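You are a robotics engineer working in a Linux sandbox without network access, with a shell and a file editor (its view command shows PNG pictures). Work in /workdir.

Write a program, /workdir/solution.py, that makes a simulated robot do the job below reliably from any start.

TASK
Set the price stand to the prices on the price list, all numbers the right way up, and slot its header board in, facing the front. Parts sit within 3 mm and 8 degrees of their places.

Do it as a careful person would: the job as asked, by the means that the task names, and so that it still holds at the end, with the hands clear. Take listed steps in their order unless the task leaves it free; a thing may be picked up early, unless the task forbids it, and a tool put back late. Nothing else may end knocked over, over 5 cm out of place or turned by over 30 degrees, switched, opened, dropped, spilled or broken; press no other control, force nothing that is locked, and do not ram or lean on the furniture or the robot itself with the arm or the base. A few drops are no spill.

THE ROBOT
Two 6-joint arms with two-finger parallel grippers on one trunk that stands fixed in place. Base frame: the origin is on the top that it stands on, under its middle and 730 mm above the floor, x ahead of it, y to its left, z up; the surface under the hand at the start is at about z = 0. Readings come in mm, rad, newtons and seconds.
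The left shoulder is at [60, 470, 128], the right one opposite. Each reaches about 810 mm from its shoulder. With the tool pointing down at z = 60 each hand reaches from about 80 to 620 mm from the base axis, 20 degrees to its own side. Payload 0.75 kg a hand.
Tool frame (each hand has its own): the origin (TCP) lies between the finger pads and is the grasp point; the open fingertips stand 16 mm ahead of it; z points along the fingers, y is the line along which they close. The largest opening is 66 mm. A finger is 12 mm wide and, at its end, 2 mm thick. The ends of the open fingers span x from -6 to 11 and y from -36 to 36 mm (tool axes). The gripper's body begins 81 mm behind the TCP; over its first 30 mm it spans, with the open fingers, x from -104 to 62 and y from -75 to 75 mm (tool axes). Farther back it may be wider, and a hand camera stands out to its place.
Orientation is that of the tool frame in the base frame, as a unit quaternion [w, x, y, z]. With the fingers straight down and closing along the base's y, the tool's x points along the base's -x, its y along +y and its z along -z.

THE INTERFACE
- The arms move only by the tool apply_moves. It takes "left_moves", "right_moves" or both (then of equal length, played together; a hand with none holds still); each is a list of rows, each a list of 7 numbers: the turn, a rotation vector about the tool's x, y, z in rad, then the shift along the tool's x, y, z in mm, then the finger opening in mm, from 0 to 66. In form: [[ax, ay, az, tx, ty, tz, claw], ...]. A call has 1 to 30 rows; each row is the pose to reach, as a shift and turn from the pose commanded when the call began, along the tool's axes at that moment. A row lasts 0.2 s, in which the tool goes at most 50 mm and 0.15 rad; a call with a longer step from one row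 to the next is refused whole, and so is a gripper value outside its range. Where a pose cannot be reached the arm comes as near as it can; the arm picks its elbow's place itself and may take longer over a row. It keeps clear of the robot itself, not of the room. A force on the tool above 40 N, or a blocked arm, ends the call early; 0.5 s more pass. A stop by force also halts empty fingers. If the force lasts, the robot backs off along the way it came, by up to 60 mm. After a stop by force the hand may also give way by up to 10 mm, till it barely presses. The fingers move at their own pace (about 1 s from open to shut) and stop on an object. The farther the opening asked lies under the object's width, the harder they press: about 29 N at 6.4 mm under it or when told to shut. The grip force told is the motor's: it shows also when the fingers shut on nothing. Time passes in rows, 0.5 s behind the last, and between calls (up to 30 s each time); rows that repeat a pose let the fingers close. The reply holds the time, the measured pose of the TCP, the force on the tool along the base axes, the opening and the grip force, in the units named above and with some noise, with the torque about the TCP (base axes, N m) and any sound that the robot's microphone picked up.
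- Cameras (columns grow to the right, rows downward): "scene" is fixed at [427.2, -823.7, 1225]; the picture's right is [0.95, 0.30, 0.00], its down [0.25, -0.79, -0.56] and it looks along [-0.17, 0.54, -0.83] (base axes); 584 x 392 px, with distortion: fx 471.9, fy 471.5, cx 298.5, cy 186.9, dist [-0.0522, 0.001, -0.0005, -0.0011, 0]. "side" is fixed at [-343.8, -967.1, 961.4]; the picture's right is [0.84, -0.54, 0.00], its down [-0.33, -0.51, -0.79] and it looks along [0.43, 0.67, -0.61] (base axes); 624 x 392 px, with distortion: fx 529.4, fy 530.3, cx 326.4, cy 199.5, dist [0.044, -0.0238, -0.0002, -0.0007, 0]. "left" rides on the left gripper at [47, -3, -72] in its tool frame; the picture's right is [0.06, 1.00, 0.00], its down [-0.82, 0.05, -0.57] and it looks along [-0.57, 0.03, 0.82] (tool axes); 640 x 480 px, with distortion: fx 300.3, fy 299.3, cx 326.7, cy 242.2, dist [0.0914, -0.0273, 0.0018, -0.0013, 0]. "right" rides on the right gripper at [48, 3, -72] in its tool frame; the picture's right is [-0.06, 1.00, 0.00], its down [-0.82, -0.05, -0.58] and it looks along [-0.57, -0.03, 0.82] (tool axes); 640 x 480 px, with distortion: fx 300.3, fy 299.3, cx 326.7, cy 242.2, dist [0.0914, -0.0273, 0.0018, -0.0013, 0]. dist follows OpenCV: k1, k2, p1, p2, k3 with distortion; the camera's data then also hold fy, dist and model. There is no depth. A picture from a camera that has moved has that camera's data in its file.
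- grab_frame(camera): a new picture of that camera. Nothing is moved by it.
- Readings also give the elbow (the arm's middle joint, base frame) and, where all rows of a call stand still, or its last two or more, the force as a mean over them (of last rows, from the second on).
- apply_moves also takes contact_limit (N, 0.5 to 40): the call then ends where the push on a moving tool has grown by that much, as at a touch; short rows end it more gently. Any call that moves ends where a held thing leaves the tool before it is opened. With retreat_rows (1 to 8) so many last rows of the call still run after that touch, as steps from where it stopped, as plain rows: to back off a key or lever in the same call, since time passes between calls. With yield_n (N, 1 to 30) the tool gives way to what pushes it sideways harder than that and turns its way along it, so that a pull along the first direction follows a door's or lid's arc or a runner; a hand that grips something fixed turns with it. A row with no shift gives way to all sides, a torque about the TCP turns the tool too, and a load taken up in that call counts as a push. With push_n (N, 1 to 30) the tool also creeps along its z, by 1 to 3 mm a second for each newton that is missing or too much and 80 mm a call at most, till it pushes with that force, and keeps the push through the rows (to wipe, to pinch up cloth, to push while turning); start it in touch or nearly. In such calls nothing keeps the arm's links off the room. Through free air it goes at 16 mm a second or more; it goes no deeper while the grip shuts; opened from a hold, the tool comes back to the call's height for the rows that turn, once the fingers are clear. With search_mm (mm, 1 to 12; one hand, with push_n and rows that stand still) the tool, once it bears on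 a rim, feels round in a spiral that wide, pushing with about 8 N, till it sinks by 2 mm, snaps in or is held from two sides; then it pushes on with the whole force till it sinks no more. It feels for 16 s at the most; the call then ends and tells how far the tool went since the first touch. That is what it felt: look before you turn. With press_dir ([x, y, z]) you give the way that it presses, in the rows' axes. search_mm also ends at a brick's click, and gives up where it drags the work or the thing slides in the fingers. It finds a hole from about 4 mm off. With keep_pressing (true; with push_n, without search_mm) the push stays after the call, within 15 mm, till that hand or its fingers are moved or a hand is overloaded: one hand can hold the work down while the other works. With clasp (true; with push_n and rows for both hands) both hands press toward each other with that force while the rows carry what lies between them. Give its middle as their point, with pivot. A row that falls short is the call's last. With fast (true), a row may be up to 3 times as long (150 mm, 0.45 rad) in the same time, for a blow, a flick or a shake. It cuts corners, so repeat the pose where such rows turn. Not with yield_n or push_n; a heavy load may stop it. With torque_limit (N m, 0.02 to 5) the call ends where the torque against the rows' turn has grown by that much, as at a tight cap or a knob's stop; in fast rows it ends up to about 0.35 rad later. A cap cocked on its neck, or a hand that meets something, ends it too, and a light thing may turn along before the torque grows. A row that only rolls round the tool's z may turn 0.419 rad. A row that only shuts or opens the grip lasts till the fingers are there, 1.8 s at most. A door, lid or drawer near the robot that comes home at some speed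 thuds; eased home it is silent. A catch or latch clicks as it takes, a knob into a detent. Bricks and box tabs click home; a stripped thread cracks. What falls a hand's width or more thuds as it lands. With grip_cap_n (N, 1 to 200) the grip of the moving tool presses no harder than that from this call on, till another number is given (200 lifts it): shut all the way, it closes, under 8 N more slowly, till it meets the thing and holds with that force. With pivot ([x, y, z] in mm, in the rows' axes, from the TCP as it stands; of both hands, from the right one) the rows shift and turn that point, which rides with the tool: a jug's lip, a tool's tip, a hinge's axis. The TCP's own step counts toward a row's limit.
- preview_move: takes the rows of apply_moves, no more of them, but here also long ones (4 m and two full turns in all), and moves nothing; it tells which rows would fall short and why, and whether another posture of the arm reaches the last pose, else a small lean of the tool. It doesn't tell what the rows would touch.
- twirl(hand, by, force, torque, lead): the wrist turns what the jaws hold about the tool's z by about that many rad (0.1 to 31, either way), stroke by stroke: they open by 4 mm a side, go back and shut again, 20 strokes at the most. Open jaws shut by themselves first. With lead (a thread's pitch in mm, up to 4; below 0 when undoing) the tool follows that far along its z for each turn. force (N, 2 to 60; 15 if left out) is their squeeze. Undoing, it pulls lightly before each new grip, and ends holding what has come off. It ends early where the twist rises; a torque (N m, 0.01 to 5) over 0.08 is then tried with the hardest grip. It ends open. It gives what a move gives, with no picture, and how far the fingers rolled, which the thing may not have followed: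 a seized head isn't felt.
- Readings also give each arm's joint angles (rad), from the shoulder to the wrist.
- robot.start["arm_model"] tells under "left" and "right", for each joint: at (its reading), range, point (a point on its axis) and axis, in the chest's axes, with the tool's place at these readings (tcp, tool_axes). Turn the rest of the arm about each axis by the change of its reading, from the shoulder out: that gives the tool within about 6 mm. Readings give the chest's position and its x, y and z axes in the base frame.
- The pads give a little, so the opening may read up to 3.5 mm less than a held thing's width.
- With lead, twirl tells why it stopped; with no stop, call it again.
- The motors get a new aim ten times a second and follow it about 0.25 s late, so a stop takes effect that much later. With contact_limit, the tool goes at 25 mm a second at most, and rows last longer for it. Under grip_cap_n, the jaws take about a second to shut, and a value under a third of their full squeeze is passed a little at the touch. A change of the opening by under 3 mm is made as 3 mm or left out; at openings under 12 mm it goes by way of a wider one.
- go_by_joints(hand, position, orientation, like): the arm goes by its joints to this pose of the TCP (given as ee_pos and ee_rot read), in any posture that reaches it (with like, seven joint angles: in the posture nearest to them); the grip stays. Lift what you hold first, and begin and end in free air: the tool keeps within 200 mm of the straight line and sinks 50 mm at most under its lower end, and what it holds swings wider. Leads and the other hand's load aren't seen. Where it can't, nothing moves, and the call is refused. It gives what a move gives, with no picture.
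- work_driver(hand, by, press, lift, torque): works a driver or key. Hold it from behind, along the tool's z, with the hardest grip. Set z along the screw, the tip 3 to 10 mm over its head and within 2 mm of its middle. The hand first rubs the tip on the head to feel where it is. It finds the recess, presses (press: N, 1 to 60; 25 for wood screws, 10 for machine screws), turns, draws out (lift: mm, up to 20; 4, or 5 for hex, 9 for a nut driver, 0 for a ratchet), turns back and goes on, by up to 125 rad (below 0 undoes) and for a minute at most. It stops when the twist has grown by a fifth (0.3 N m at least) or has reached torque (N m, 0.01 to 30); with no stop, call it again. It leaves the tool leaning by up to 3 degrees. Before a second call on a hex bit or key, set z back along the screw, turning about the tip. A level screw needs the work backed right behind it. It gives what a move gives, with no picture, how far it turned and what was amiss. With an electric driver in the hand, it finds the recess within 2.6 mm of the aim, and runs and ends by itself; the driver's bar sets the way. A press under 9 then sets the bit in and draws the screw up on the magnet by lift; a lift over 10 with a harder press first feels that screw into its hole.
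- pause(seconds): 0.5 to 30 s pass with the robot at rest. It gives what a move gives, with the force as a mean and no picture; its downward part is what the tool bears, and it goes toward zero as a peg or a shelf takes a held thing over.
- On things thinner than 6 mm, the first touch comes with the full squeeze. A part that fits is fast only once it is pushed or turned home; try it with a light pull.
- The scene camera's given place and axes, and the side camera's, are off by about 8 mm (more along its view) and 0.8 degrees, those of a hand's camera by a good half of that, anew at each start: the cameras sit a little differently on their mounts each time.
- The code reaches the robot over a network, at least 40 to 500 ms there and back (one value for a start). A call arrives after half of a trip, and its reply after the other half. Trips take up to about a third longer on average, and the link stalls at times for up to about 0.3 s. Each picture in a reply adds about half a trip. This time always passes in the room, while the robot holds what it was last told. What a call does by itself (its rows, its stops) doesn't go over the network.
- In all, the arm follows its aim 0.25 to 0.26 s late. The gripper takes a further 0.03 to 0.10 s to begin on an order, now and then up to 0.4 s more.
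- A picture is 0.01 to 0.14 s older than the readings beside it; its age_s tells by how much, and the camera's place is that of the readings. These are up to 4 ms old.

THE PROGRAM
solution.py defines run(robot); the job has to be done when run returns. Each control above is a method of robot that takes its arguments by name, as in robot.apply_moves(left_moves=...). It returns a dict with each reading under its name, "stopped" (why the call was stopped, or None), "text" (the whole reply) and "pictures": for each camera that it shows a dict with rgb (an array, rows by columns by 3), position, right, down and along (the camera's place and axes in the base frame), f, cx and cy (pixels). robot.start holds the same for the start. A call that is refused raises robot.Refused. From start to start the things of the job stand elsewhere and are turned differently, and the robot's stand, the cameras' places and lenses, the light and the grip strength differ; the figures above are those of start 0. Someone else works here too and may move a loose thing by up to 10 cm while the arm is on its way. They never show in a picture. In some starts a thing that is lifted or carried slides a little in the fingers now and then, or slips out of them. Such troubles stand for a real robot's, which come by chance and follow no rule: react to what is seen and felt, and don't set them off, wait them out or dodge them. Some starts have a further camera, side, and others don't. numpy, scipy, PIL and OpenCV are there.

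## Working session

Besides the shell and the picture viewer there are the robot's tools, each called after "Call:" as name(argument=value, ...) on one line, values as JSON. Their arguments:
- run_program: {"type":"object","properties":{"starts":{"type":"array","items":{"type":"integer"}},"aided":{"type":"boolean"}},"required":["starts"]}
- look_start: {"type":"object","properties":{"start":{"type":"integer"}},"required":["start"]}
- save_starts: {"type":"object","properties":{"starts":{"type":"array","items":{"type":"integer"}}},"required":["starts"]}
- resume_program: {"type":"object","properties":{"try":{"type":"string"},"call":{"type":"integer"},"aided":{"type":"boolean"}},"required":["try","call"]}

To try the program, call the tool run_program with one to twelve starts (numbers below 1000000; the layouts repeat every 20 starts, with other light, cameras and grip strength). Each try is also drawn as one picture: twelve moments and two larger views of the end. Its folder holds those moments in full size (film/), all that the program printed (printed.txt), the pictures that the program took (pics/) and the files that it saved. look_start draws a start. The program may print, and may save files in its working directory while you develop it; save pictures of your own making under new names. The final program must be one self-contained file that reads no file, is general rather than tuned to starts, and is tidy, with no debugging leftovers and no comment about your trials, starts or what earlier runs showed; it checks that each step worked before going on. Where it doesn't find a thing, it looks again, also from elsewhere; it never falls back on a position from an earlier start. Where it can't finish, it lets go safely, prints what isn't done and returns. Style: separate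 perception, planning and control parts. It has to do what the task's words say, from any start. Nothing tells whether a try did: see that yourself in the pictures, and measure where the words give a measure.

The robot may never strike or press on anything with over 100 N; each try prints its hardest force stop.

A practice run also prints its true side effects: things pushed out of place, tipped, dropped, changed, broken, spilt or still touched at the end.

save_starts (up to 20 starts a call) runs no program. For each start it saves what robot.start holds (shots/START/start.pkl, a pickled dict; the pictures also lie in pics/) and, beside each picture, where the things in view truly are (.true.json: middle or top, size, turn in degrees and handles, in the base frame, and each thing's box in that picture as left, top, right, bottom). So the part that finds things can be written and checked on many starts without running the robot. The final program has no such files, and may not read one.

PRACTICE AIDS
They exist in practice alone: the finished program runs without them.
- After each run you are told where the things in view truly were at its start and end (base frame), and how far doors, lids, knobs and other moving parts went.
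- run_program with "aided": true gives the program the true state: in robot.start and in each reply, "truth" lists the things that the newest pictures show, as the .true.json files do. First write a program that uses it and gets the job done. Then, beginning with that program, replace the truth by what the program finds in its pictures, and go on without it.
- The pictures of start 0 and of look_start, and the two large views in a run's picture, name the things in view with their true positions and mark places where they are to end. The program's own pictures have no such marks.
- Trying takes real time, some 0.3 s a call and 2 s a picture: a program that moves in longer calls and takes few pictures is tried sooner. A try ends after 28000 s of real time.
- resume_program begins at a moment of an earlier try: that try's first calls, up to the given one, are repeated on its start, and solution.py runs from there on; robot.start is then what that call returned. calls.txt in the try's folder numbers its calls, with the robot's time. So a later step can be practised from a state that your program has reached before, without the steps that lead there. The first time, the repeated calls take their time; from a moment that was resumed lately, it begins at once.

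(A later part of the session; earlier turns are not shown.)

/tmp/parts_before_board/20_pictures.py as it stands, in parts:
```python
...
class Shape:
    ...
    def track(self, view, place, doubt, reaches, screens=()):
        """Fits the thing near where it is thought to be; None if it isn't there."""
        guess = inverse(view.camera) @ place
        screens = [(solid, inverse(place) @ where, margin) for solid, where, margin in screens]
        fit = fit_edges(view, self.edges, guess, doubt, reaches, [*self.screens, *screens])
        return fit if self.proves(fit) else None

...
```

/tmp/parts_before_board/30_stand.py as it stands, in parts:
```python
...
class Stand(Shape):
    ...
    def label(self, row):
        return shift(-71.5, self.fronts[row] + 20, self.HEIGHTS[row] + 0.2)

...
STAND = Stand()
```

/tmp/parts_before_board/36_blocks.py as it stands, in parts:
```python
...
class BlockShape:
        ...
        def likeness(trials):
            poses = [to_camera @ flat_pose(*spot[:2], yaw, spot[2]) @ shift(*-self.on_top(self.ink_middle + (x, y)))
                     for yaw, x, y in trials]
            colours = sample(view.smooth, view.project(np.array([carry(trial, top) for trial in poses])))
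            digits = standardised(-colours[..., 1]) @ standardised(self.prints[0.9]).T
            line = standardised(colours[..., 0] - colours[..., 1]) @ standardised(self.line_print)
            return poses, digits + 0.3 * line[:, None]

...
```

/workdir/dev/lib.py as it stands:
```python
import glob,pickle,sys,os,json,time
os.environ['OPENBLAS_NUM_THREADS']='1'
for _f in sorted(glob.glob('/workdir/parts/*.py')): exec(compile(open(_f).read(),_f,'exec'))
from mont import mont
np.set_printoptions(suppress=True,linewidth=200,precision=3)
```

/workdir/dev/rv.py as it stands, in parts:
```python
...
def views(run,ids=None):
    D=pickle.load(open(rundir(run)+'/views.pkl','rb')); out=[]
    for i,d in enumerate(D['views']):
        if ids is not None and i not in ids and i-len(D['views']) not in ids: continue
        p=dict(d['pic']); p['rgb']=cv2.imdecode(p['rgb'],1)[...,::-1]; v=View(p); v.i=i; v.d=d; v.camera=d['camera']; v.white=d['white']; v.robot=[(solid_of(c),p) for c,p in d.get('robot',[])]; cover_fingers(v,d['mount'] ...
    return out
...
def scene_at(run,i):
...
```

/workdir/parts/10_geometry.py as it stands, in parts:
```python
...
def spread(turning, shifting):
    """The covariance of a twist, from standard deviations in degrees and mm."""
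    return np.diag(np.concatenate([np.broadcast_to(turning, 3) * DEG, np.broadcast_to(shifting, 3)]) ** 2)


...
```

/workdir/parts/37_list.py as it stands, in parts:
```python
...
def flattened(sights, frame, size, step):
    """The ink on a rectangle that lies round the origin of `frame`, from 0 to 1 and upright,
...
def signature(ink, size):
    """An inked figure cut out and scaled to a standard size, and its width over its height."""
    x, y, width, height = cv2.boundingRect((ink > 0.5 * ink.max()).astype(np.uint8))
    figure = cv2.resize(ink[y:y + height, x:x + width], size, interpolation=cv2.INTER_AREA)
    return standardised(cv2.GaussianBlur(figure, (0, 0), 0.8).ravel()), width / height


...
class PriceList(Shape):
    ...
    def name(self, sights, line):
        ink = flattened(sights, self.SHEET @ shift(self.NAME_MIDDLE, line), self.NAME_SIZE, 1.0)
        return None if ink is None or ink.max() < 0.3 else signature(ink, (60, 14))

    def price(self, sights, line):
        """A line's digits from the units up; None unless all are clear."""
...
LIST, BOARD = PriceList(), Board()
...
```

```bash
cd /workdir && cat parts/45_scene.py; cd dev; python3 rv.py 026_start615 4 0.6
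```

```text
class Scene:
    """What is known of the table: the map, the pictures behind it, and the work done so far."""

    LEEWAY = {STAND: ON_TABLE, BOARD: spread((1, 0.2, 60), (500, 500, 0.3))}

    def __init__(self, models):
        self.world, self.table = World(models), Table()
        self.sights = []
        self.fixtures = {}
        self.list_place = None
        self.seated = {}
        self.holder_place = None
        self.fallen_board = None

    @property
    def stand(self):
        return self.fixtures[STAND].place

    @property
    def board(self):
        """The board's place; None if it is held, lost or seated."""
        return self.fixtures[BOARD].place if BOARD in self.fixtures else self.fallen_board

    @property
    def blocks(self):
        return [thing for thing in self.world.things if thing.present and not isinstance(thing.kind, Shape)]

    def views(self, count=0):
        """The latest pictures, with the best estimate of where they were taken from."""
        for view, shot in self.sights[-count:]:
            view.camera = shot.camera
        return [view for view, _ in self.sights[-count:]]

    def solids(self, but=(), stand=None):
        """All that is on the table, as (solid, pose); `stand` supposes another place for the stand."""
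        solids = [(BLOCK.solid, thing.place) for thing in self.blocks if thing not in but]
        if STAND in self.fixtures:
            stand = self.stand if stand is None else stand
            solids += [((BOARD if hole == SLOT else BLOCK).solid, stand @ STAND.seat(hole))
                       for hole in self.seated if hole not in but]
            solids += [(step, stand) for step in STAND.solids if STAND not in but]
        others = ((BOARD.solid, None if BOARD in but else self.board), (BOARD.holder, self.holder_place),
                  (LIST.solid, self.list_place))
        return solids + [(solid, place) for solid, place in others if place is not None]

    def obstacles(self, but=()):
        return self.solids(but) + self.table.clutter()

    def track(self, shape, view, place, doubt, reaches):
        """Fits a large thing near a place, leaving out what other things hide of it."""
        screens = [(solid, raised(where, -1.4) if solid is BLOCK.solid else where, 1.0)
                   for solid, where in self.solids(stand=place if shape is STAND else None) + view.robot
                   if solid not in shape.solids]
        return (STAND.filled(frozenset(self.seated)) if shape is STAND else shape).track(view, place, doubt, reaches, screens)

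    def take_in(self, view, shot):
        """Adds a picture to the map, and returns the blocks that it shows."""
        self.world.shots.append(shot)
        self.sights = self.sights[-23:] + [(view, shot)]
        view.camera = shot.camera
        doubt = self.world.camera_doubt(shot)
        for shape in list(self.fixtures):
            self._follow(shape, view, shot, doubt)
        self.world.adjust()
        view.camera = shot.camera
        finds = []
        for digit, _, fit in BLOCK.find(view):
            place = view.camera @ fit.seen_as
            height_doubt = math.sqrt(doubt_of(fit.seen_as, doubt)[5, 5]) + (norm(fit.seen_as[:3, 3]) / 150) ** 2
            if abs(place[2, 3]) < 1.5 + 3 * height_doubt and tilt_of(place) < 14 * DEG and not self._on_stand(view, place):
                finds.append((digit, fit))
        seen = self.world.enter(shot, finds)
        view.camera = shot.camera
        for thing in self.blocks:
            if thing not in seen and any(close(thing.place, other.place, 20, 180) for other in seen):
                thing.present = False
        self.table.take_in(view, self.solids())
        return seen

    def _on_stand(self, view, place):
        """Whether the line of sight to a block's foot meets the stand."""
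        if STAND not in self.fixtures:
            return False
        foot, eye = carry(inverse(self.stand), [place[:3, 3] * (1, 1, 0) + UP, view.camera[:3, 3]])
        return any(step.hides(foot[None], eye, 0.0)[0] for step in STAND.solids)

    def _follow(self, shape, view, shot, camera_doubt):
        """Sights a fixture again; if it has been shifted, it is mapped anew."""
        thing = self.fixtures[shape]
        guess = inverse(view.camera) @ thing.place
        doubt = doubt_of(guess, camera_doubt)
        fit = self.track(shape, view, thing.place, doubt + spread((0.1, 0.1, 1.5), (3, 3, 0.1)), (12, 8, 4, 2))
        if fit is None or fit.share < 0.75:
            return
        miss = untwist(inverse(guess) @ fit.seen_as)
        if miss @ np.linalg.solve(doubt + np.linalg.inv(fit.information + np.eye(6) * 1e-2), miss) > 40:
            thing = self.map_anew(shape, view.camera @ fit.seen_as)
        shot.add(thing, fit)

    def map_anew(self, shape, place):
        if shape in self.fixtures:
            self.fixtures[shape].present = False
        self.fixtures[shape] = Thing(shape, levelled(place, shape.REST_HEIGHT), self.LEEWAY[shape])
        self.world.things.append(self.fixtures[shape])
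        if shape is BOARD:
            self.holder_place = self.fixtures[shape].place
        for thing in self.blocks:
            thing.present = shape.solids[0].distance(carry(inverse(place) @ thing.place, 5 * UP)) > 7
        return self.fixtures[shape]

    def find(self, shape, count=0):
        """Looks for a large thing anywhere in the latest pictures, together and then one by one."""
        sights = self.sights[-len(self.views(count)):]
        return self._find_in(shape, sights) or (len(sights) > 1 and any(self._find_in(shape, [one]) for one in sights))

    def _find_in(self, shape, sights):
        views = [view for view, _ in sights]
        trials = [[self.track(shape, view, place, spread((1.5, 1.5, 4), (9, 9, 4)), (16, 10, 6, 3, 2))
                   for view in views] for place in shape.candidates(views, 5)]
        fits = max(trials, key=lambda fits: sum(len(fit.agreeing) * fit.share ** 6 for fit in fits if fit), default=[])
        good = [(view, shot, fit) for (view, shot), fit in zip(sights, fits) if fit and fit.share > 0.8]
        if sum(len(fit.agreeing) for _, _, fit in good) < 70:
            return False
        view, _, fit = max(good, key=lambda sight: len(sight[2].agreeing) / norm(sight[2].seen_as[:3, 3]))
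        place = view.camera @ fit.seen_as
        if shape is LIST:
            self.list_place = levelled(place)
            return True
        thing = self.map_anew(shape, place)
        for view, shot, fit in good:
            if close(view.camera @ fit.seen_as, place, 15, 6):
                shot.add(thing, fit)
        self.world.adjust(3)
        return True

    def prices(self):
        views = self.views()
        fits = [(view, LIST.track(view, self.list_place, spread(1.5, 6), (12, 6, 3, 2))) for view in views]
        return read_prices([(view, fit.seen_as) for view, fit in fits if fit and fit.share > 0.75],
                           [(view, seen_as) for view, shot in self.sights
                            for thing, seen_as, _ in shot.sightings if thing.kind is STAND])

    def as_last_seen(self, thing):
        """A thing's place according to the latest picture alone; None if it isn't in it."""
        shot = self.sights[-1][1]
        for other, seen_as, information in shot.sightings:
            if other is thing:
                return blend(thing.place, spread((0.3, 0.3, 1), (1.5, 1.5, 0.7)), shot.camera @ seen_as, information)[0]
        return None

    def stand_as_last_seen(self):
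        return self.as_last_seen(self.fixtures[STAND])

    def block_as_last_seen(self, thing):
        if thing.kind is not STRAY:
            return self.as_last_seen(thing)
        place, _, fit = refit_stray(self.views(1)[0], BLOCK.edges[STRAY], thing.place,
                                    spread_about(shift(*BLOCK.MIDDLE), 1.5, 1.2), self.solids([thing]), (9, 6, 3, 2))
        return place if len(fit.agreeing) >= 12 and fit.share > 0.55 else None

    def _cream_solids(self):
        return self.solids([STAND]) + [(STAND.label_solid, self.stand @ STAND.label(row)) for row in range(STAND.ROWS)]

    def suspects(self):
        """Where the latest picture shows something cream that may be a fallen block."""
        view, points = self.views(1)[0], []
        mask = (stray_cream(view, self._cream_solids()) > 0.5).astype(np.uint8)
        _, labels, stats, middles = cv2.connectedComponentsWithStats(cv2.morphologyEx(mask, cv2.MORPH_OPEN, disc(7)))
        thickness = 2 * cv2.distanceTransform(mask, cv2.DIST_L2, 3)
        for label, middle in enumerate(middles[1:], 1):
            ray = np.vstack([view.at_height([middle], height) for height in range(70, 13, -2)])
            feet = carry(inverse(self.stand), ray - BLOCK.MIDDLE)
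            point = next(iter(ray[np.any([step.distance(feet) < 0 for step in STAND.solids], 0)]), ray[-1])
            scale = carry(inverse(view.camera), point)[2] / view.focal[0]
            if (scale < 1.4 and 100 < stats[label, cv2.CC_STAT_AREA] * scale ** 2 < 3000
                    and thickness[labels == label].max() * scale > 8 and self.table.is_clear_at(point)):
                points.append(point)
        return points

    def map_stray(self, point, count):
        """Maps the block, if it is one, that the latest pictures show near a point."""
        place = fit_fallen_block(self.views(count), point, self.solids(), self._cream_solids())
        if place is not None and all(solid.distance(carry(inverse(where) @ place, BLOCK.MIDDLE)) > 3
                                     for solid, where in self.solids()):
            self.world.things.append(Thing(STRAY, place, FIT_DOUBT))

    def map_fallen_board(self, point, yaw, count):
        """Maps the board if the latest pictures show it near a point."""
        solids = self.solids()
        wood = [(solid, place) for solid, place in solids if solid in (BOARD.holder, *STAND.solids)]
        self.fallen_board = fit_fallen_board(self.views(count), point, yaw, (self.holder_place, self.stand @ STAND.seat(SLOT)),
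                                             solids, self._cream_solids(), wood)

    def unmap_board(self):
        self.fallen_board = None
        if BOARD in self.fixtures:
            self.fixtures.pop(BOARD).present = False

    def unseat(self, hole):
        """Has a seated block count as one that lies about."""
        del self.seated[hole]
        self.world.things.append(Thing(STRAY, self.stand @ STAND.seat(hole), FIT_DOUBT))
        return self.world.things[-1]

    def block_in_hole(self, hole):
        """Whether the latest picture shows the right digit seated in a hole."""
        view, stand, digit = self.sights[-1][0], self.stand_as_last_seen(), self.seated[hole]
        if stand is None:
            return False
        seat = stand @ STAND.seat(hole)
        screens = [(solid, inverse(seat) @ place, 0.0) for solid, place in self.solids([hole])
                   if solid is BLOCK.solid] + [(Solid.box((-60, -60, 0), (60, 60, STAND.HOLE_DEPTH)), np.eye(4), 1.0)]
        fit = BLOCK.track(view, digit, inverse(view.camera) @ seat, spread(3, 3), screens=screens)
        return (fit is not None and close(view.camera @ fit.seen_as, seat, 2.2, 5)
                and BLOCK.read(view, fit.seen_as).argmax() == digit)
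```

View /workdir/v/a.png

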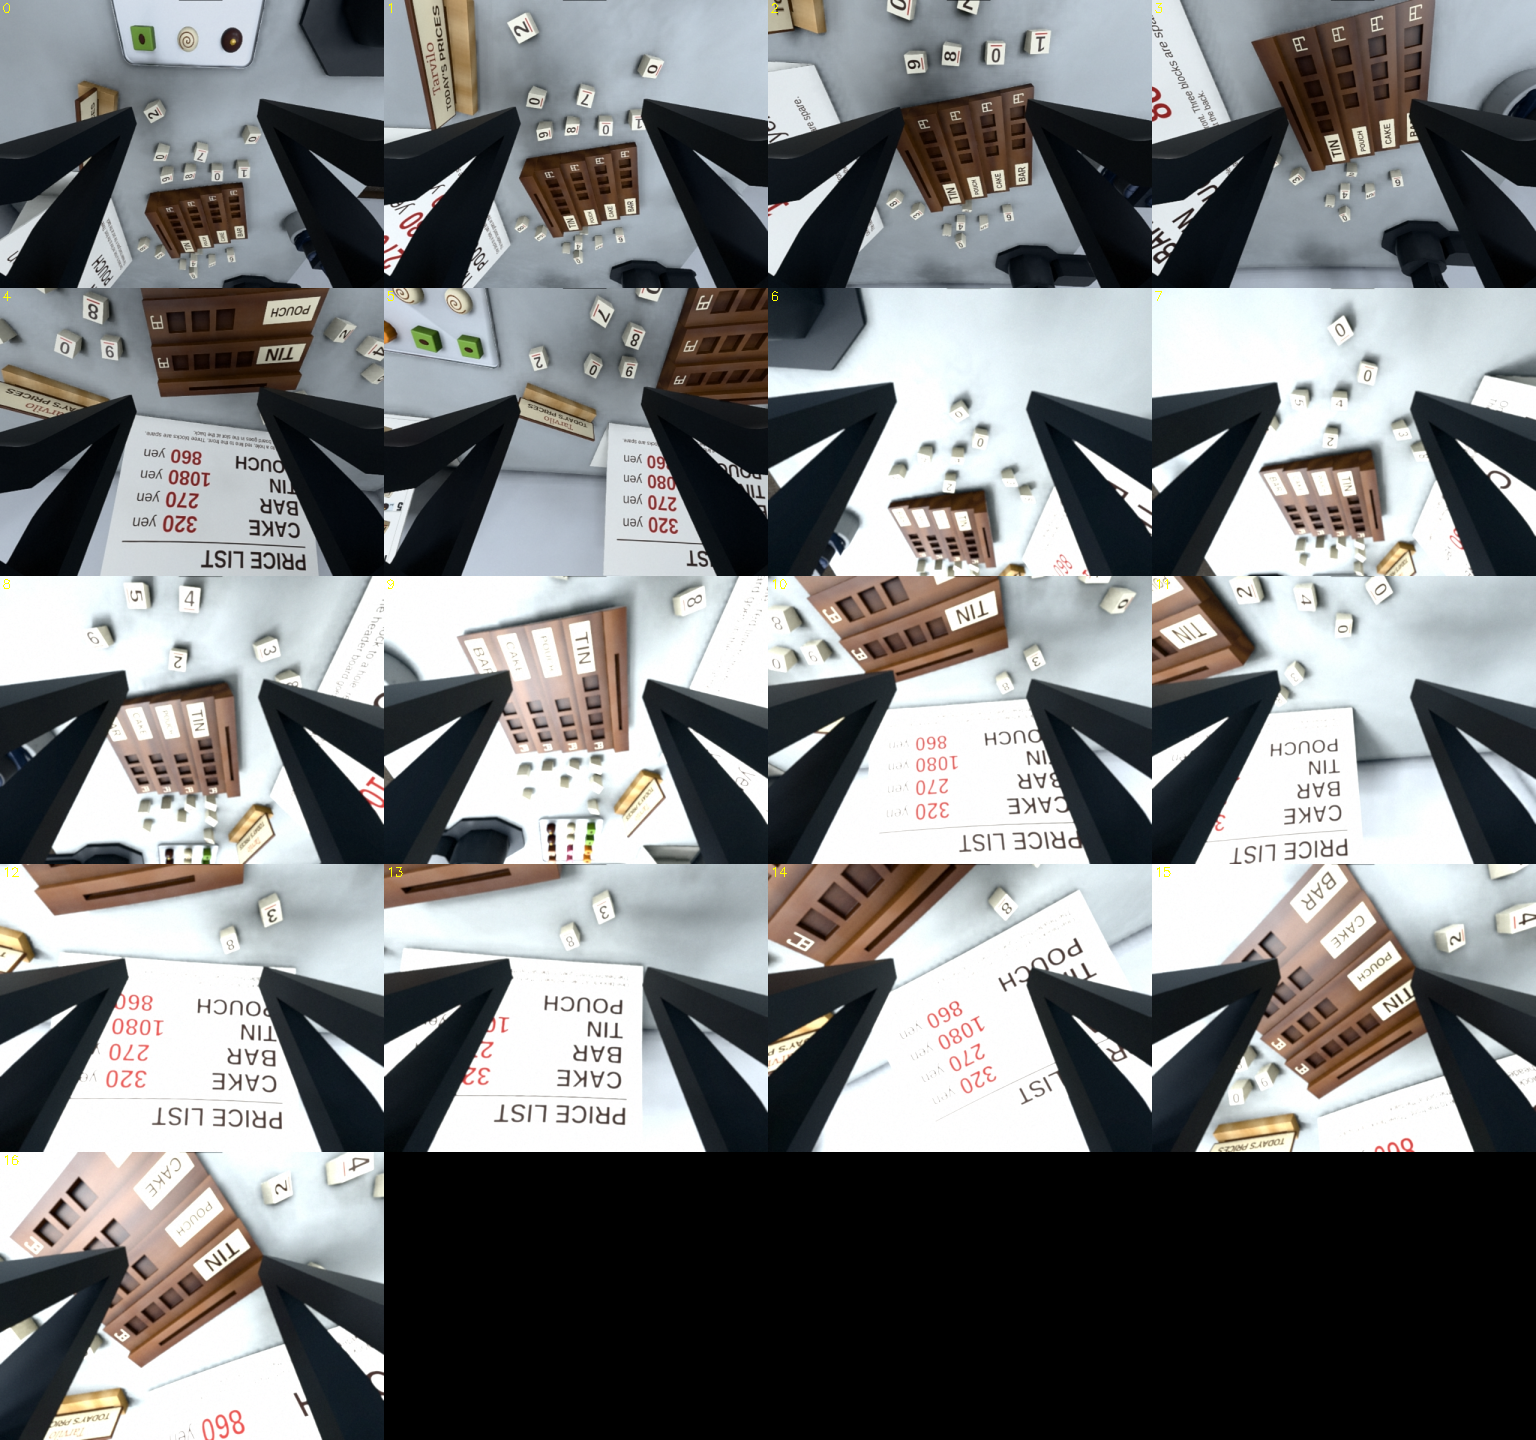

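```bash
cd /workdir && cat parts/20_pictures.py; cd dev; cat > t51.py <<'E'
from rv import *
run='026_start615'
S,M,d=scene_at(run,16); V=views(run)
ls=[];ss=[]
for v in V:
    f=LIST.track(v,S.list_place,spread(1.5,6),(12,6,3,2))
    g=S.track(STAND,v,S.stand,spread(1.5,6),(12,8,4,2))
    print(v.i,f and (len(f.agreeing),len(f.visible),round(f.share,2)),g and round(g.share,2), (v.rgb.min(2)>250).mean().round(2), f and [LIST.price([(v,f.seen_as)],l) for l in LIST.LINES], f and [LIST.name([(v,f.seen_as)],l) is not None for l in LIST.LINES])
    if f and f.share>.75: ls.append((v,f.seen_as))
    if g and g.share>.75: ss.append((v,g.seen_as))
print([LIST.price(ls,l) for l in LIST.LINES],[LIST.name(ls,l) is not None for l in LIST.LINES])
E
python3 t51.py
```

```text
# ======================================================================
# Perception: pictures, and fitting a model's edges to them
# ======================================================================

RED, GREEN, BLUE = np.eye(3)
WOOD_SHADE = np.array([1.2, 0.8, 0.0])


class View:
    """One picture and its lens; `robot` lists the loads and arm parts that may be in the way."""

    def __init__(self, picture):
        self.rgb = np.asarray(picture["rgb"], np.float32)
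        self.focal = np.array([picture["f"], picture.get("fy", picture["f"])])
        self.centre = np.array([picture["cx"], picture["cy"]])
        self.distortion = np.array(picture.get("dist", np.zeros(5)), float)
        axes = np.column_stack([picture["right"], picture["down"], picture["along"]])
        self.told = pose(nearest_rotation(axes), picture["position"])
        self.camera = self.told
        self.covered = np.zeros(self.rgb.shape[:2], np.uint8)
        self.white = np.ones(3, np.float32)
        self.robot = []

    @cached_property
    def smooth(self):
        return cv2.GaussianBlur(self.rgb, (0, 0), 0.7)

    def _tint(self, one, other):
        balanced = cv2.GaussianBlur(self.rgb / self.white, (0, 0), 1.2)
        return (balanced[..., one] - balanced[..., other]) / (balanced[..., one] + balanced[..., other] + 8)

    @cached_property
    def redness(self):
        return self._tint(0, 1)

    @cached_property
    def woodness(self):
        """Per pixel, from 0 for grey, cream or black to 1 for brown."""
        return np.clip((self.redness - 0.04) / 0.06, 0, 1)

    @cached_property
    def creaminess(self):
        """Per pixel, from 0 for grey, brown, green or black to 1 for cream, in light or shade."""
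        lit, yellowness = self.smooth[..., 1] > 0.1 * np.percentile(self.smooth[::4, ::4, 1], 85), self._tint(1, 2)
        glaring = self.smooth[..., :2].min(2) > 250
        return (np.clip((yellowness - 0.015) / 0.02, glaring, 1) * (lit & (self.redness > -0.02))
                * np.clip((0.06 + 0.3 * yellowness - self.redness) / 0.03, 0, 1))

    def project(self, points):
        """Pixels of points that are given in the camera's frame."""
        flat = np.clip(points[..., :2] / np.maximum(points[..., 2:], 1e-3), -50, 50)
        x, y = flat[..., 0], flat[..., 1]
        k1, k2, p1, p2, _ = self.distortion
        square = np.minimum(x * x + y * y, 2.0)
        scale = 1 + k1 * square + k2 * square ** 2
        return np.stack([x * scale + 2 * p1 * x * y + p2 * (square + 2 * x * x),
                         y * scale + 2 * p2 * x * y + p1 * (square + 2 * y * y)], -1) * self.focal + self.centre

    def pixels(self, points):
        """Pixels of points that are given in the base frame."""
        return self.project(carry(inverse(self.camera), points))

    def rays(self, pixels):
        """Lines of sight in the camera's frame, scaled to depth 1."""
        matrix = np.array([[self.focal[0], 0, self.centre[0]], [0, self.focal[1], self.centre[1]], [0, 0, 1]])
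        flat = cv2.undistortPoints(np.array(pixels, float).reshape(-1, 1, 2), matrix, self.distortion)[:, 0]
        return np.column_stack([flat, np.ones(len(flat))])

    def at_height(self, pixels, height):
        """Where lines of sight meet a level plane."""
        ways, eye = self.rays(pixels) @ self.camera[:3, :3].T, self.camera[:3, 3]
        return eye + ways * ((height - eye[2]) / np.minimum(ways[:, 2:], -1e-3))

    def silhouette(self, solids):
        """The pixels that some (solid, pose) take up."""
        mask = np.zeros_like(self.covered)
        for solid, place in solids:
            points = carry(inverse(self.camera) @ place, solid.wire)
            if (points[:, 2] > 20).any():
                cv2.fillConvexPoly(mask, cv2.convexHull(self.project(points[points[:, 2] > 20]).astype(np.int32)), 1)
        return mask

    def shows(self, pixels, margin=2):
        height, width = self.covered.shape
        u, v = pixels[..., 0], pixels[..., 1]
        inside = (u >= margin) & (u <= width - 1 - margin) & (v >= margin + 1) & (v <= height - 1 - margin)
        return inside & (self.covered[np.clip(v, 0, height - 1).astype(int), np.clip(u, 0, width - 1).astype(int)] == 0)


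def colour_cast(views):
    """A camera's colour of grey, which is what most of its pictures show."""
    colours = np.vstack([view.smooth[::8, ::8][view.covered[::8, ::8] == 0] for view in views])
    colours = colours[colours[:, 1] > 0.8 * np.median(colours[:, 1])]
    return np.median(colours / colours[:, 1:2], 0)


def sample(image, pixels):
    """The image's values at any array of pixel positions."""
    flat = np.asarray(pixels, np.float32).reshape(-1, 2)
    count = len(flat)
    padded = np.zeros((count // 1024 + 1, 1024, 2), np.float32)
    padded.reshape(-1, 2)[:count] = flat
    values = cv2.remap(image, padded, None, cv2.INTER_LINEAR, borderMode=cv2.BORDER_REPLICATE)
    return values.reshape((-1,) + image.shape[2:])[:count].reshape(pixels.shape[:-1] + image.shape[2:])


def disc(size):
    return cv2.getStructuringElement(cv2.MORPH_ELLIPSE, (size, size))


def standardised(values):
    """Rows with zero mean and unit length, so that dot products are correlations."""
    return unit(values - values.mean(-1, keepdims=True))


PRINTED, OUTLINE, CREASE, STROKE = range(4)


class Edges:
    """Points along a model's edges.

    PRINTED edges and bright STROKEs lie in one face. An OUTLINE counts where just one
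    of its two faces is seen, a CREASE where both are. `colour` weighs red, green and
    blue into a value that rises toward `rising`, or either way where that is zero.
    The true edges may lie off the model's by its `play`.
    """

    def __init__(self, lines, play=0.0):
        self.play, rows = play, []
        for group, (start, end, count, kind, rising, colour, faces) in enumerate(lines):
            start, end = np.array(start, float), np.array(end, float)
            for part in (np.arange(count) + 1) / (count + 1):
                rows.append((start + part * (end - start), unit(end - start), kind, rising, colour,
                             faces[0], faces[-1], group))
        (self.points, self.along, self.kind, self.rising, self.colour,
         self.face, self.other_face, self.group) = (np.array(column) for column in zip(*rows))

    def facing(self, eye):
        sight = unit(eye - self.points)
        one, other = (sight * self.face).sum(1), (sight * self.other_face).sum(1)
        least, most = np.minimum(one, other), np.maximum(one, other)
        return np.where(self.kind == OUTLINE, (least < 0) & (most > 0.08), least > 0.15)


def rectangle(corner, first, second, spacing, inward, colour):
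    """The four PRINTED lines of a rectangle whose normal is first x second."""
    corner, first, second = (np.array(v, float) for v in (corner, first, second))
    normal = unit(np.cross(first, second))
    sides = [(corner, first, second), (corner + second, first, -second),
             (corner, second, first), (corner + first, second, -first)]
    return [(start, start + run, max(1, round(norm(run) / spacing)), PRINTED, inward * unit(across), colour, [normal])
            for start, run, across in sides]


@dataclass
class Matches:
    """For each edge point in view, the strongest edges of the picture across it."""
    index: np.ndarray
    pixels: np.ndarray
    normals: np.ndarray
    offsets: np.ndarray
    strengths: np.ndarray


def match_edges(view, edges, seen_as, reach, screens=()):
    """Searches `reach` pixels across the edges of a model that lies at `seen_as` in the
    camera's frame. Screens are (solid, its pose in the model's frame, margin)."""
    eye = inverse(seen_as)[:3, 3]
    points = carry(seen_as, edges.points)
    pixels = view.project(points)
    usable = edges.facing(eye) & (points[:, 2] > 20) & view.shows(pixels, 3)
    for solid, place, margin in screens:
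        local = inverse(place)
        usable[usable] = ~solid.hides(carry(local, edges.points[usable]), carry(local, eye), margin)
    index = np.flatnonzero(usable)
    points, pixels = points[index], pixels[index]
    along = unit(view.project(points + 0.1 * edges.along[index] @ seen_as[:3, :3].T) - pixels)
    normals = np.column_stack([-along[:, 1], along[:, 0]])
    side = (normals * (view.project(points + 0.1 * edges.rising[index] @ seen_as[:3, :3].T) - pixels)).sum(1)
    normals[side < 0] *= -1

    steps = np.arange(-reach - 3.5, reach + 3.6, 0.5)
    patch = (pixels[:, None, None] + steps[:, None, None] * normals[:, None, None]
             + np.array([-1.5, 0, 1.5])[:, None] * along[:, None, None])
    profile = (sample(view.smooth, patch).mean(2) * edges.colour[index, None]).sum(-1)
    slope = profile[:, 8:-4] - profile[:, 4:-8]
    ridge = profile[:, 6:-6] - (profile[:, 12:] + profile[:, :-12]) / 2 - np.abs(profile[:, 12:] - profile[:, :-12]) / 2
    signed = edges.rising[index].any(1)[:, None]
    response = np.where((edges.kind[index] == STROKE)[:, None], ridge, np.where(signed, slope, np.abs(slope)))

    before, at, after = response[:, :-2], response[:, 1:-1], response[:, 2:]
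    free = view.shows(patch[:, 7:-7, 1], 1)
    strengths = np.where((at >= before) & (at > after) & (at > 2.5) & free, at, 0)
    offsets = steps[7:-7] + 0.25 * (before - after) / np.minimum(before - 2 * at + after, -1e-3)
    best = np.argsort(-strengths, 1)[:, :3]
    return Matches(index, pixels, normals, np.take_along_axis(offsets, best, 1), np.take_along_axis(strengths, best, 1))


def pixel_slopes(view, seen_as, points):
    """Pixels of model points, and how they move with a twist of the model in its own frame."""
    moves = np.concatenate([np.cross(np.eye(3), points[:, None]) * 1e-4,
                            np.broadcast_to(np.eye(3) * 1e-2, (len(points), 3, 3))], 1)
    pixels = view.project(carry(seen_as, points))
    moved = view.project(carry(seen_as, points[:, None] + moves))
    return pixels, (moved - pixels[:, None]) / np.repeat([1e-4, 1e-2], 3)[:, None]


@dataclass
class Fit:
    """A model's pose in a camera's frame, with the information matrix of a twist of it."""
    seen_as: np.ndarray
    information: np.ndarray
    visible: np.ndarray
    agreeing: np.ndarray

    @property
    def share(self):
        return len(self.agreeing) / max(len(self.visible), 1)

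    def information_with(self, doubt):
        """The information that is left with some further covariance."""
        return np.linalg.solve(np.eye(6) + self.information @ doubt, self.information)


def fit_edges(view, edges, guess, doubt, reaches, screens=(), start=None):
    """Refines the pose `guess`, of covariance `doubt`, with ever shorter searches."""
    seen_as, stiffness = guess if start is None else start, np.linalg.inv(doubt)
    for reach in reaches:
        found = match_edges(view, edges, seen_as, reach, screens)
        if len(found.index) < 6:
            return Fit(seen_as, np.zeros((6, 6)), found.index, found.index[:0])
        rows = np.arange(len(found.index))
        trust = np.minimum(found.strengths / 12, 1) * found.strengths / np.maximum(found.strengths[:, :1], 1e-6)
        for scale in np.maximum(reach * np.array([0.6, 0.4, 0.25, 0.15]), 0.6):
            pixels, slopes = pixel_slopes(view, seen_as, edges.points[found.index])
            slopes = (slopes * found.normals[:, None]).sum(-1)
            misses = found.offsets - ((pixels - found.pixels) * found.normals).sum(1)[:, None]
            weights = trust / (1 + (misses / (1.5 * scale)) ** 2) ** 2
            choice = weights.argmax(1)
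            miss, weight = misses[rows, choice], weights[rows, choice] / scale ** 2
            information = slopes.T @ (slopes * weight[:, None])
            pull = slopes.T @ (weight * miss) + stiffness @ untwist(inverse(seen_as) @ guess)
            seen_as = seen_as @ twist(np.linalg.solve(information + stiffness, pull))
    near = np.abs(miss) < np.maximum(1.2, edges.play * norm(slopes[:, 3:], axis=1))
    return Fit(seen_as, information, found.index, found.index[near & (trust[rows, choice] > 0.15)])


def doubt_of(seen_as, camera_doubt):
    """The covariance that a camera's own doubt gives to the pose of a thing it sees."""
    transfer = adjoint(inverse(seen_as))
    return transfer @ camera_doubt @ transfer.T


def gather(views, images, points, normal):
    """The images' mean at points of a surface, each view weighed by how finely it shows them."""
    total, weights = 0.0, 0.0
    for view, image in zip(views, images):
        seen = carry(inverse(view.camera), points)
        pixels = view.project(seen)
        fineness = np.maximum((view.camera[:3, 3] - points) @ normal, 0) * 9e4 / np.maximum(seen[..., 2], 60) ** 3
        weight = fineness * (view.shows(pixels) & (seen[..., 2] > 40))
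        total, weights = total + weight * sample(image, pixels), weights + weight
    return (total / (weights + 0.02)).astype(np.float32)


class Shape:
    """A large thing of known shape that stands level on the table. Its `probes` are points
    at which its `evidence` counts for or against it."""

    screens = ()
    FACE, REST_HEIGHT = UP, 0.0

    def track(self, view, place, doubt, reaches, screens=()):
        """Fits the thing near where it is thought to be; None if it isn't there."""
        guess = inverse(view.camera) @ place
        screens = [(solid, inverse(place) @ where, margin) for solid, where, margin in screens]
        fit = fit_edges(view, self.edges, guess, doubt, reaches, [*self.screens, *screens])
        return fit if self.proves(fit) else None

    def candidates(self, views, count):
        """The poses at which the probes gather the most evidence."""
        cell = 4.0
        border = math.ceil(norm(self.probes[:, :2], axis=1).max() / cell)
        xs, ys = np.arange(60, 720, cell), np.arange(-560, 560, cell)
        wide = [axis[0] + cell * (np.arange(len(axis) + 2 * border) - border) for axis in (xs, ys)]
        images = [self.evidence(view) for view in views]
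        maps = {height: cv2.blur(gather(views, images, grid(*wide, [height + self.REST_HEIGHT]), self.FACE)
                                 .reshape(len(wide[0]), -1), (3, 3)) for height in set(self.probes[:, 2])}
        peaks = []
        for yaw in np.arange(0, 360, 4) * DEG:
            cells = np.round(carry(flat_pose(0, 0, yaw), self.probes)[:, :2] / cell).astype(int) + border
            score = np.zeros((len(xs), len(ys)), np.float32)
            for (i, j), height, weight in zip(cells, self.probes[:, 2], self.probe_weights):
                cv2.scaleAdd(maps[height][i:i + len(xs), j:j + len(ys)], float(weight), score, score)
            i, j = np.unravel_index(score.argmax(), score.shape)
            peaks.append((score[i, j], xs[i], ys[j], yaw, self.REST_HEIGHT))
        chosen = []
        for score, *peak in sorted(peaks, reverse=True):
            if score > 0 and not any(close(flat_pose(*peak), other, 30, 10) for other in chosen):
                chosen.append(flat_pose(*peak))
        return chosen[:count]
0 None 0.96 0.0 None None
1 None 0.99 0.0 None None
2 None 1.0 0.0 None None
3 None 1.0 0.0 None None
4 (111, 111, 1.0) 0.99 0.0 [[0, 2, 3], [0, 7, 2], [0, 8, 0, 1], [0, 6, 8]] [True, False, False, False]
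5 (77, 77, 1.0) 1.0 0.0 [[0, 2, 3], None, None, None] [False, False, False, False]
6 None 0.75 0.17 None None
7 None 0.79 0.24 None None
8 None 0.86 0.25 None None
9 None 0.84 0.35 None None
10 (90, 114, 0.79) 0.9 0.3 [[0, 2, 3], [0, 7, 2], [0, 8, 0, 1], [0, 6, 8]] [False, False, False, False]
11 (66, 69, 0.96) 0.82 0.23 [None, None, None, None] [True, True, True, True]
12 (76, 116, 0.66) 1.0 0.38 [[0, 2, 3], [0, 7, 2], None, None] [True, True, False, False]
13 (89, 120, 0.74) 1.0 0.3 [None, None, None, None] [True, True, True, True]
14 (94, 133, 0.71) 0.96 0.39 [[0, 2, 3], [0, 7, 2], [0, 8, 0, 1], [0, 6, 8]] [False, False, False, False]
15 None 0.87 0.23 None None
16 None 0.81 0.27 None None
[[0, 2, 3], [0, 7, 2], [0, 8, 0, 1], [0, 6, 8]] [True, True, True, True]
```

```bash
cd /workdir/dev; cat >> t51.py <<'E'
names=[LIST.name(ls,l) for l in LIST.LINES]
ims=[]
for sg in ss:
    lab=[flattened([sg], STAND.label(row), np.subtract(STAND.LABEL, 4), 0.4) for row in range(4)]
    print(sg[0].i,[None if l is None else np.round([likeness(signature(l,(60,14)),n) for n in names],2).tolist() for l in lab])
lab=[flattened(ss, STAND.label(row), np.subtract(STAND.LABEL, 4), 0.4) for row in range(4)]
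print([np.round([likeness(signature(l,(60,14)),n) for n in names],2).tolist() for l in lab])
E
python3 t51.py | tail -19; cat ../parts/30_stand.py ../parts/36_blocks.py; ls ../shots | wc -l; ls ../runs | wc -l; ls ../runs/*/views.pkl | wc -l
```

```text
16 None 0.81 0.27 None None
[[0, 2, 3], [0, 7, 2], [0, 8, 0, 1], [0, 6, 8]] [True, True, True, True]
0 [[-0.3100000023841858, 0.3199999928474426, -0.10000000149011612, -0.44999998807907104], [0.4000000059604645, -0.2199999988079071, -0.4000000059604645, -0.27000001072883606], [-0.10999999940395355, -0.44999998807907104, -0.5799999833106995, 0.25999999046325684], [-0.3199999928474426, -0.23000000417232513, 0.49000000953674316, -0.5199999809265137]]
1 [[-0.27000001072883606, 0.6200000047683716, -0.15000000596046448, -0.4000000059604645], [0.4699999988079071, -0.27000001072883606, -0.44999998807907104, -0.20000000298023224], [-0.03999999910593033, -0.2800000011920929, -0.44999998807907104, 0.4099999964237213], [-0.4300000071525574, -0.2199999988079071, 0.7300000190734863, -0.47999998927116394]]
2 [[-0.3100000023841858, 0.75, -0.14000000059604645, -0.41999998688697815], [0.6899999976158142, -0.20000000298023224, -0.4099999964237213, -0.05000000074505806], [0.09000000357627869, -0.27000001072883606, -0.4399999976158142, 0.5299999713897705], [-0.4699999988079071, -0.18000000715255737, 0.8199999928474426, -0.46000000834465027]]
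3 [None, [0.8199999928474426, -0.27000001072883606, -0.4699999988079071, 0.05999999865889549], [0.14000000059604645, -0.1899999976158142, -0.4399999976158142, 0.7200000286102295], [-0.47999998927116394, -0.1899999976158142, 0.8799999952316284, -0.44999998807907104]]
4 [None, None, [0.1899999976158142, -0.18000000715255737, -0.3700000047683716, 0.8899999856948853], [-0.4699999988079071, -0.1899999976158142, 0.8600000143051147, -0.4399999976158142]]
5 [None, None, None, None]
7 [[-0.009999999776482582, 0.3199999928474426, -0.28999999165534973, -0.11999999731779099], [-0.23000000417232513, -0.019999999552965164, 0.03999999910593033, -0.4399999976158142], [-0.25999999046325684, -0.28999999165534973, -0.44999998807907104, 0.10000000149011612], [-0.3199999928474426, -0.18000000715255737, 0.6100000143051147, -0.4099999964237213]]
8 [None, [-0.05000000074505806, 0.17000000178813934, 0.009999999776482582, -0.1599999964237213], [-0.18000000715255737, -0.23000000417232513, -0.5699999928474426, 0.25999999046325684], [-0.4300000071525574, -0.2199999988079071, 0.8600000143051147, -0.41999998688697815]]
9 [None, [0.03999999910593033, 0.019999999552965164, -0.07000000029802322, -0.029999999329447746], [-0.07999999821186066, -0.20999999344348907, -0.6399999856948853, 0.46000000834465027], [-0.41999998688697815, -0.20999999344348907, 0.9800000190734863, -0.38999998569488525]]
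10 [None, None, None, [-0.44999998807907104, -0.1899999976158142, 0.9900000095367432, -0.4000000059604645]]
11 [None, None, None, [-0.4399999976158142, -0.1899999976158142, 0.9399999976158142, -0.4099999964237213]]
12 [None, None, None, None]
13 [None, None, None, None]
14 [None, None, None, None]
15 [None, [0.10000000149011612, 0.019999999552965164, -0.15000000596046448, -0.14000000059604645], [0.12999999523162842, -0.20000000298023224, -0.49000000953674316, 0.9100000262260437], None]
16 [None, None, [0.05999999865889549, -0.17000000178813934, -0.5199999809265137, 0.7799999713897705], [-0.46000000834465027, -0.1899999976158142, 0.9900000095367432, -0.38999998569488525]]
[[-0.009999999776482582, 0.3199999928474426, -0.28999999165534973, -0.11999999731779099], [0.10000000149011612, 0.019999999552965164, -0.15000000596046448, -0.14000000059604645], [0.05999999865889549, -0.17000000178813934, -0.5199999809265137, 0.7799999713897705], [-0.46000000834465027, -0.1899999976158142, 0.9900000095367432, -0.38999998569488525]]
# ======================================================================
# Perception: the price stand
# ======================================================================

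SLOT = "slot"


class Stand(Shape):
    """The stand's shape. Its frame lies on the table, x along the rows and y to the back.
    Rows count from the front, columns from the units' hole."""

    NAME = "price stand"
    HALF_WIDTH, HALF_DEPTH, ROW_DEPTH, ROWS, COLUMNS = 108.0, 109.0, 48.0, 4, 4
    HEIGHTS = (16.8, 26.0, 35.2, 44.4, 56.0)
    HOLE, HOLE_DEPTH = 23.2, 8.0
    LABEL = (60.0, 24.0)
    SLOT_SIZE, SLOT_DEPTH = (121.0, 6.0), 12.0
    SLOT_MOUTH = shift(0, 96, 56)

    def __init__(self):
        self.fronts = [row * self.ROW_DEPTH - self.HALF_DEPTH for row in range(self.ROWS + 1)]
        self.solids = [Solid.box((-self.HALF_WIDTH, front, 0), (self.HALF_WIDTH, self.HALF_DEPTH, height))
                       for front, height in zip(self.fronts, self.HEIGHTS)]
        self.label_solid = Solid.box((*np.divide(self.LABEL, -2), -1), (*np.divide(self.LABEL, 2), 0))
        self.screens = [(step, np.eye(4), -0.3) for step in self.solids]
        self.edges = Edges(self._outline() + self._markings())
        self.probes, self.probe_weights = self._probes()

    def mouth(self, row, column):
        """The middle of a hole's rim."""
        return shift(70 - 31 * column, self.fronts[row] + 24, self.HEIGHTS[row])

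    def seat(self, hole):
        """The middle of a hole's or the slot's floor."""
        return raised(self.SLOT_MOUTH, -self.SLOT_DEPTH) if hole == SLOT else raised(self.mouth(*hole), -self.HOLE_DEPTH)

    def label(self, row):
        return shift(-71.5, self.fronts[row] + 20, self.HEIGHTS[row] + 0.2)

    def _outline(self):
        w, d, none = self.HALF_WIDTH, self.HALF_DEPTH, np.zeros(3)
        ridges = [((-w, -d, 0), (w, -d, 0), (0, -1, 0), -UP), ((-w, d, 0), (w, d, 0), (0, 1, 0), -UP),
                  ((-w, d, self.HEIGHTS[-1]), (w, d, self.HEIGHTS[-1]), (0, 1, 0), UP),
                  ((-w, -d, self.HEIGHTS[0]), (w, -d, self.HEIGHTS[0]), (0, -1, 0), UP)]
        for side in (-1, 1):
            ridges.append(((side * w, -d, 0), (side * w, d, 0), (side, 0, 0), -UP))
            for front, back, height in zip(self.fronts, self.fronts[1:] + [d], self.HEIGHTS):
                ridges.append(((side * w, front, height), (side * w, back, height), (side, 0, 0), UP))
        return [(a, b, round(math.dist(a, b) / 8), OUTLINE, none + one + other, BLUE - 0.6 * RED, [none + one, other])
                for a, b, one, other in ridges]

    def _markings(self, filled=()):
        def patch(middle, size, spacing, inward, colour):
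            return rectangle(middle[:3, 3] - (size[0] / 2, size[1] / 2, 0), (size[0], 0, 0), (0, size[1], 0),
                             spacing, inward, colour)

        lines = patch(self.SLOT_MOUTH, self.SLOT_SIZE, 7, -1, WOOD_SHADE)
        yen = [(88.9, 15, 88.9, 28.5, 4), (101.1, 15, 101.1, 28.5, 4), (95, 22, 95, 28.5, 1),
               (88.9, 28.5, 101.1, 28.5, 4), (88.9, 22, 101.1, 22, 4)]
        for row, (front, height) in enumerate(zip(self.fronts[:-1], self.HEIGHTS)):
            lines += patch(self.label(row), self.LABEL, 5, 1, GREEN)
            for column in range(self.COLUMNS):
                if (row, column) in filled:
                    corner, right, _, behind = carry(self.seat((row, column)), BLOCK.solid.corners[4:])
                    lines += rectangle(corner, right - corner, behind - corner, 8, 1, GREEN)
                elif column < self.COLUMNS - 1:
                    lines += patch(self.mouth(row, column), (self.HOLE, self.HOLE), 5, -1, WOOD_SHADE)
            lines += [((x0, front + y0, height + 0.2), (x1, front + y1, height + 0.2), count, STROKE,
                       np.zeros(3), GREEN, [UP]) for x0, y0, x1, y1, count in yen]
        return lines

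    def _probes(self):
        wood, paper = [grid(np.linspace(-98, 98, 9), [98], [self.HEIGHTS[-1]])], []
        for front, height in zip(self.fronts[:-1], self.HEIGHTS):
            wood += [grid([-37, 86, 105], [front + 20], [height]),
                     grid(np.linspace(-98, 98, 6), [front + 2, front + 38], [height])]
            paper.append(grid([-95, -71, -48], [front + 14, front + 26], [height]))
        wood, paper = np.vstack(wood), np.vstack(paper)
        return np.vstack([wood, paper]), np.repeat([1.0, -1.5], [len(wood), len(paper)])

    @cache
    def filled(self, holes):
        """The stand with blocks in some holes: their tops make up for the marks they hide."""
        stand = copy.copy(self)
        stand.edges = Edges(self._outline() + self._markings(holes), self.HOLE / 2 - BLOCK.HALF)
        return stand

    def evidence(self, view):
        return view.woodness - 0.5

    def proves(self, fit):
        marks = np.isin(self.edges.kind, (PRINTED, STROKE))
        return (marks[fit.agreeing].sum() >= max(20, 0.6 * marks[fit.visible].sum())
                and fit.share > 0.65 and len(fit.agreeing) >= 35)


STAND = Stand()
STRAY = "stray block"


class BlockShape:
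    """A number block. Its frame lies in its foot, y toward the high back edge; the digit
    is printed on the sloping top, with a red line along the low front edge."""

    HALF, FRONT, BACK, CHAMFER_HEIGHT, SOLE_HALF = 11.0, 23.0, 32.0, 2.0, 9.7
    SLOPE = (BACK - FRONT) / (2 * HALF)
    LINE = np.array([(-7, -9.15), (7, -9.15), (7, -7.85), (-7, -7.85)])
    MIDDLE = np.array([0, 0, 14.0])

    def __init__(self):
        top = self.on_top(self.HALF * np.array([(-1, -1), (1, -1), (1, 1), (-1, 1)])) - 0.2 * UP
        foot = top * (1, 1, 0)
        self.solid = Solid(foot, top)
        self.lying = [pose(turn(np.cross(UP, side) * math.pi / 2), self.HALF * UP) @ shift(*-self.MIDDLE)
                      for side in self.solid.normals[2:]]
        waist = foot + self.CHAMFER_HEIGHT * UP
        chamfer = Solid(foot * self.SOLE_HALF / self.HALF, waist)
        ridges = [ridge for ridge in Solid(waist, top).ridges() if ridge[1][2] > self.CHAMFER_HEIGHT]
        ridges += zip(waist, np.roll(waist, -1, 0), self.solid.normals[2:], chamfer.normals[2:])
        body = [(a, b, 8, kind, np.zeros(3), RED, [one, other]) for a, b, one, other in ridges
                for kind in (OUTLINE, CREASE)]
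        sole = [(a, b, 8, kind, np.zeros(3), RED, [one, other]) for a, b, one, other in chamfer.ridges() if b[2] == 0
                for kind in (OUTLINE, CREASE)]
        self.edges = {digit: Edges(body + self._print_lines(loops + [self.LINE]))
                      for digit, loops in enumerate(DIGIT_OUTLINES)}
        self.edges[STRAY] = Edges(body + sole, 0.5)
        self.spots = grid(np.linspace(-8.75, 8.75, 26), np.linspace(-9.8, 9.8, 29))
        self.prints = {blur: np.array([self._drawn(loops + [self.LINE], blur) for loops in DIGIT_OUTLINES])
                       for blur in (0.45, 0.9)}
        self.line_print = self._drawn([self.LINE], 0.8)
        inks = np.array([self._drawn(loops, 0.45) for loops in DIGIT_OUTLINES])
        self.ink_middle = (inks @ self.spots / inks.sum(1, keepdims=True)).mean(0)

    def on_top(self, spots):
        height = (self.FRONT + self.BACK) / 2 + self.SLOPE * spots[..., 1:] + 0.2
        return np.concatenate([spots, height], -1)

    def _print_lines(self, loops):
        normal, lines = self.solid.normals[1], []
        for loop in map(self.on_top, loops):
            for a, b in zip(loop, np.roll(loop, -1, 0)):
                if norm(b - a) > 1.25:
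                    lines.append((a, b, max(1, round(norm(b - a) / 2.2)), PRINTED,
                                  unit(np.cross(b - a, normal)), GREEN, [normal]))
        return lines

    def _drawn(self, loops, blur):
        canvas = np.zeros((240, 240), np.float32)
        cv2.fillPoly(canvas, [np.round(loop * 10 + 120).astype(np.int32) for loop in loops], 1)
        return sample(cv2.GaussianBlur(canvas, (0, 0), 10 * blur), self.spots * 10 + 120)

    def read(self, view, seen_as):
        """How well each digit matches the print on a block's top."""
        pixels = view.project(carry(seen_as, self.on_top(self.spots)))
        shown = view.shows(pixels)
        if shown.mean() < 0.7:
            return np.zeros(10)
        shade = sample(view.smooth, pixels[shown])[:, 1]
        light = np.column_stack([np.ones(shown.sum()), self.spots[shown]])
        bright = shade > np.median(shade)
        ink = -shade / np.maximum(light @ np.linalg.lstsq(light[bright], shade[bright], rcond=None)[0], 1)
        return np.max([standardised(prints[:, shown]) @ standardised(ink) for prints in self.prints.values()], 0)

    @staticmethod
    def _ink_marks(view):
        """The middles and areas of dark marks on a pale ground, the darkest first."""
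        ground = cv2.morphologyEx(view.smooth, cv2.MORPH_CLOSE, np.ones((15, 15)))
        pale = (ground[..., 0] > 60) & (ground[..., 1] > 0.78 * ground[..., 0]) & (view.covered == 0)
        for darkness in (0.6, 0.78):
            ink = (view.smooth[..., 0] < darkness * ground[..., 0]) & pale
            _, _, stats, middles = cv2.connectedComponentsWithStats(ink.astype(np.uint8))
            yield from ((middle, area) for middle, area in zip(middles[1:], stats[1:, cv2.CC_STAT_AREA]) if area > 25)

    def find(self, view):
        """Upright blocks on the table, as (digit, how well it matches, Fit)."""
        found, spots = [], []
        for mark, area in self._ink_marks(view):
            spot, right, below = view.at_height([mark, mark + (1, 0), mark + (0, 1)], self.on_top(self.ink_middle)[2])
            pixel_area = norm(np.cross(right - spot, below - spot))
            if 18 < area * pixel_area < 190 and pixel_area < 2.2 and all(math.dist(spot, other) > 18 for other in spots):
                if block := self._identify(view, spot):
                    found.append(block)
                    spots.append(spot)
        return found

    def track(self, view, digit, guess, doubt, starts=(np.eye(4),), screens=()):
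        """Fits a block near the pose `guess` in the camera's frame; None if it isn't there."""
        best = None
        for start in starts:
            fit = fit_edges(view, self.edges[digit], guess, doubt, (8, 5, 3, 2), screens, guess @ start)
            if len(fit.agreeing) >= 30 and fit.share > (best.share if best else 0.6):
                best = fit
                if fit.share > 0.85:
                    break
        return best

    def _identify(self, view, spot):
        to_camera, top = inverse(view.camera), self.on_top(self.spots)

        def likeness(trials):
            poses = [to_camera @ flat_pose(*spot[:2], yaw, spot[2]) @ shift(*-self.on_top(self.ink_middle + (x, y)))
                     for yaw, x, y in trials]
            colours = sample(view.smooth, view.project(np.array([carry(trial, top) for trial in poses])))
            digits = standardised(-colours[..., 1]) @ standardised(self.prints[0.9]).T
            line = standardised(colours[..., 0] - colours[..., 1]) @ standardised(self.line_print)
            return poses, digits + 0.3 * line[:, None]

        yaws = np.arange(0, 360, 8) * DEG
        rough = likeness(grid(yaws, [0], [0]))[1].max(1)
        peaks = np.flatnonzero((rough >= np.roll(rough, 1)) & (rough > np.roll(rough, -1)) & (rough > 0.4))
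        best = None
        for peak in sorted(peaks, key=lambda k: -rough[k])[:3]:
            poses, scores = likeness(grid(yaws[peak] + np.array([-6, 0, 6]) * DEG, (-0.8, 0, 0.8), (-1.2, 0, 1.2)))
            trial, digit = np.unravel_index(scores.argmax(), scores.shape)
            if scores.max() < 0.62:
                continue
            fit = Fit(poses[trial], None, None, None)
            for reaches in ((3, 2), (2,)):
                fit = fit_edges(view, self.edges[digit], poses[trial], spread((4, 4, 8), (10, 10, 12)), reaches,
                                start=fit.seen_as)
                matches = self.read(view, fit.seen_as)
                digit = int(matches.argmax())
            if matches[digit] > 0.86 and fit.share > 0.7 and (best is None or matches[digit] > best[1]):
                best = (digit, matches[digit], fit)
        return best


BLOCK = BlockShape()
20
92
80
```

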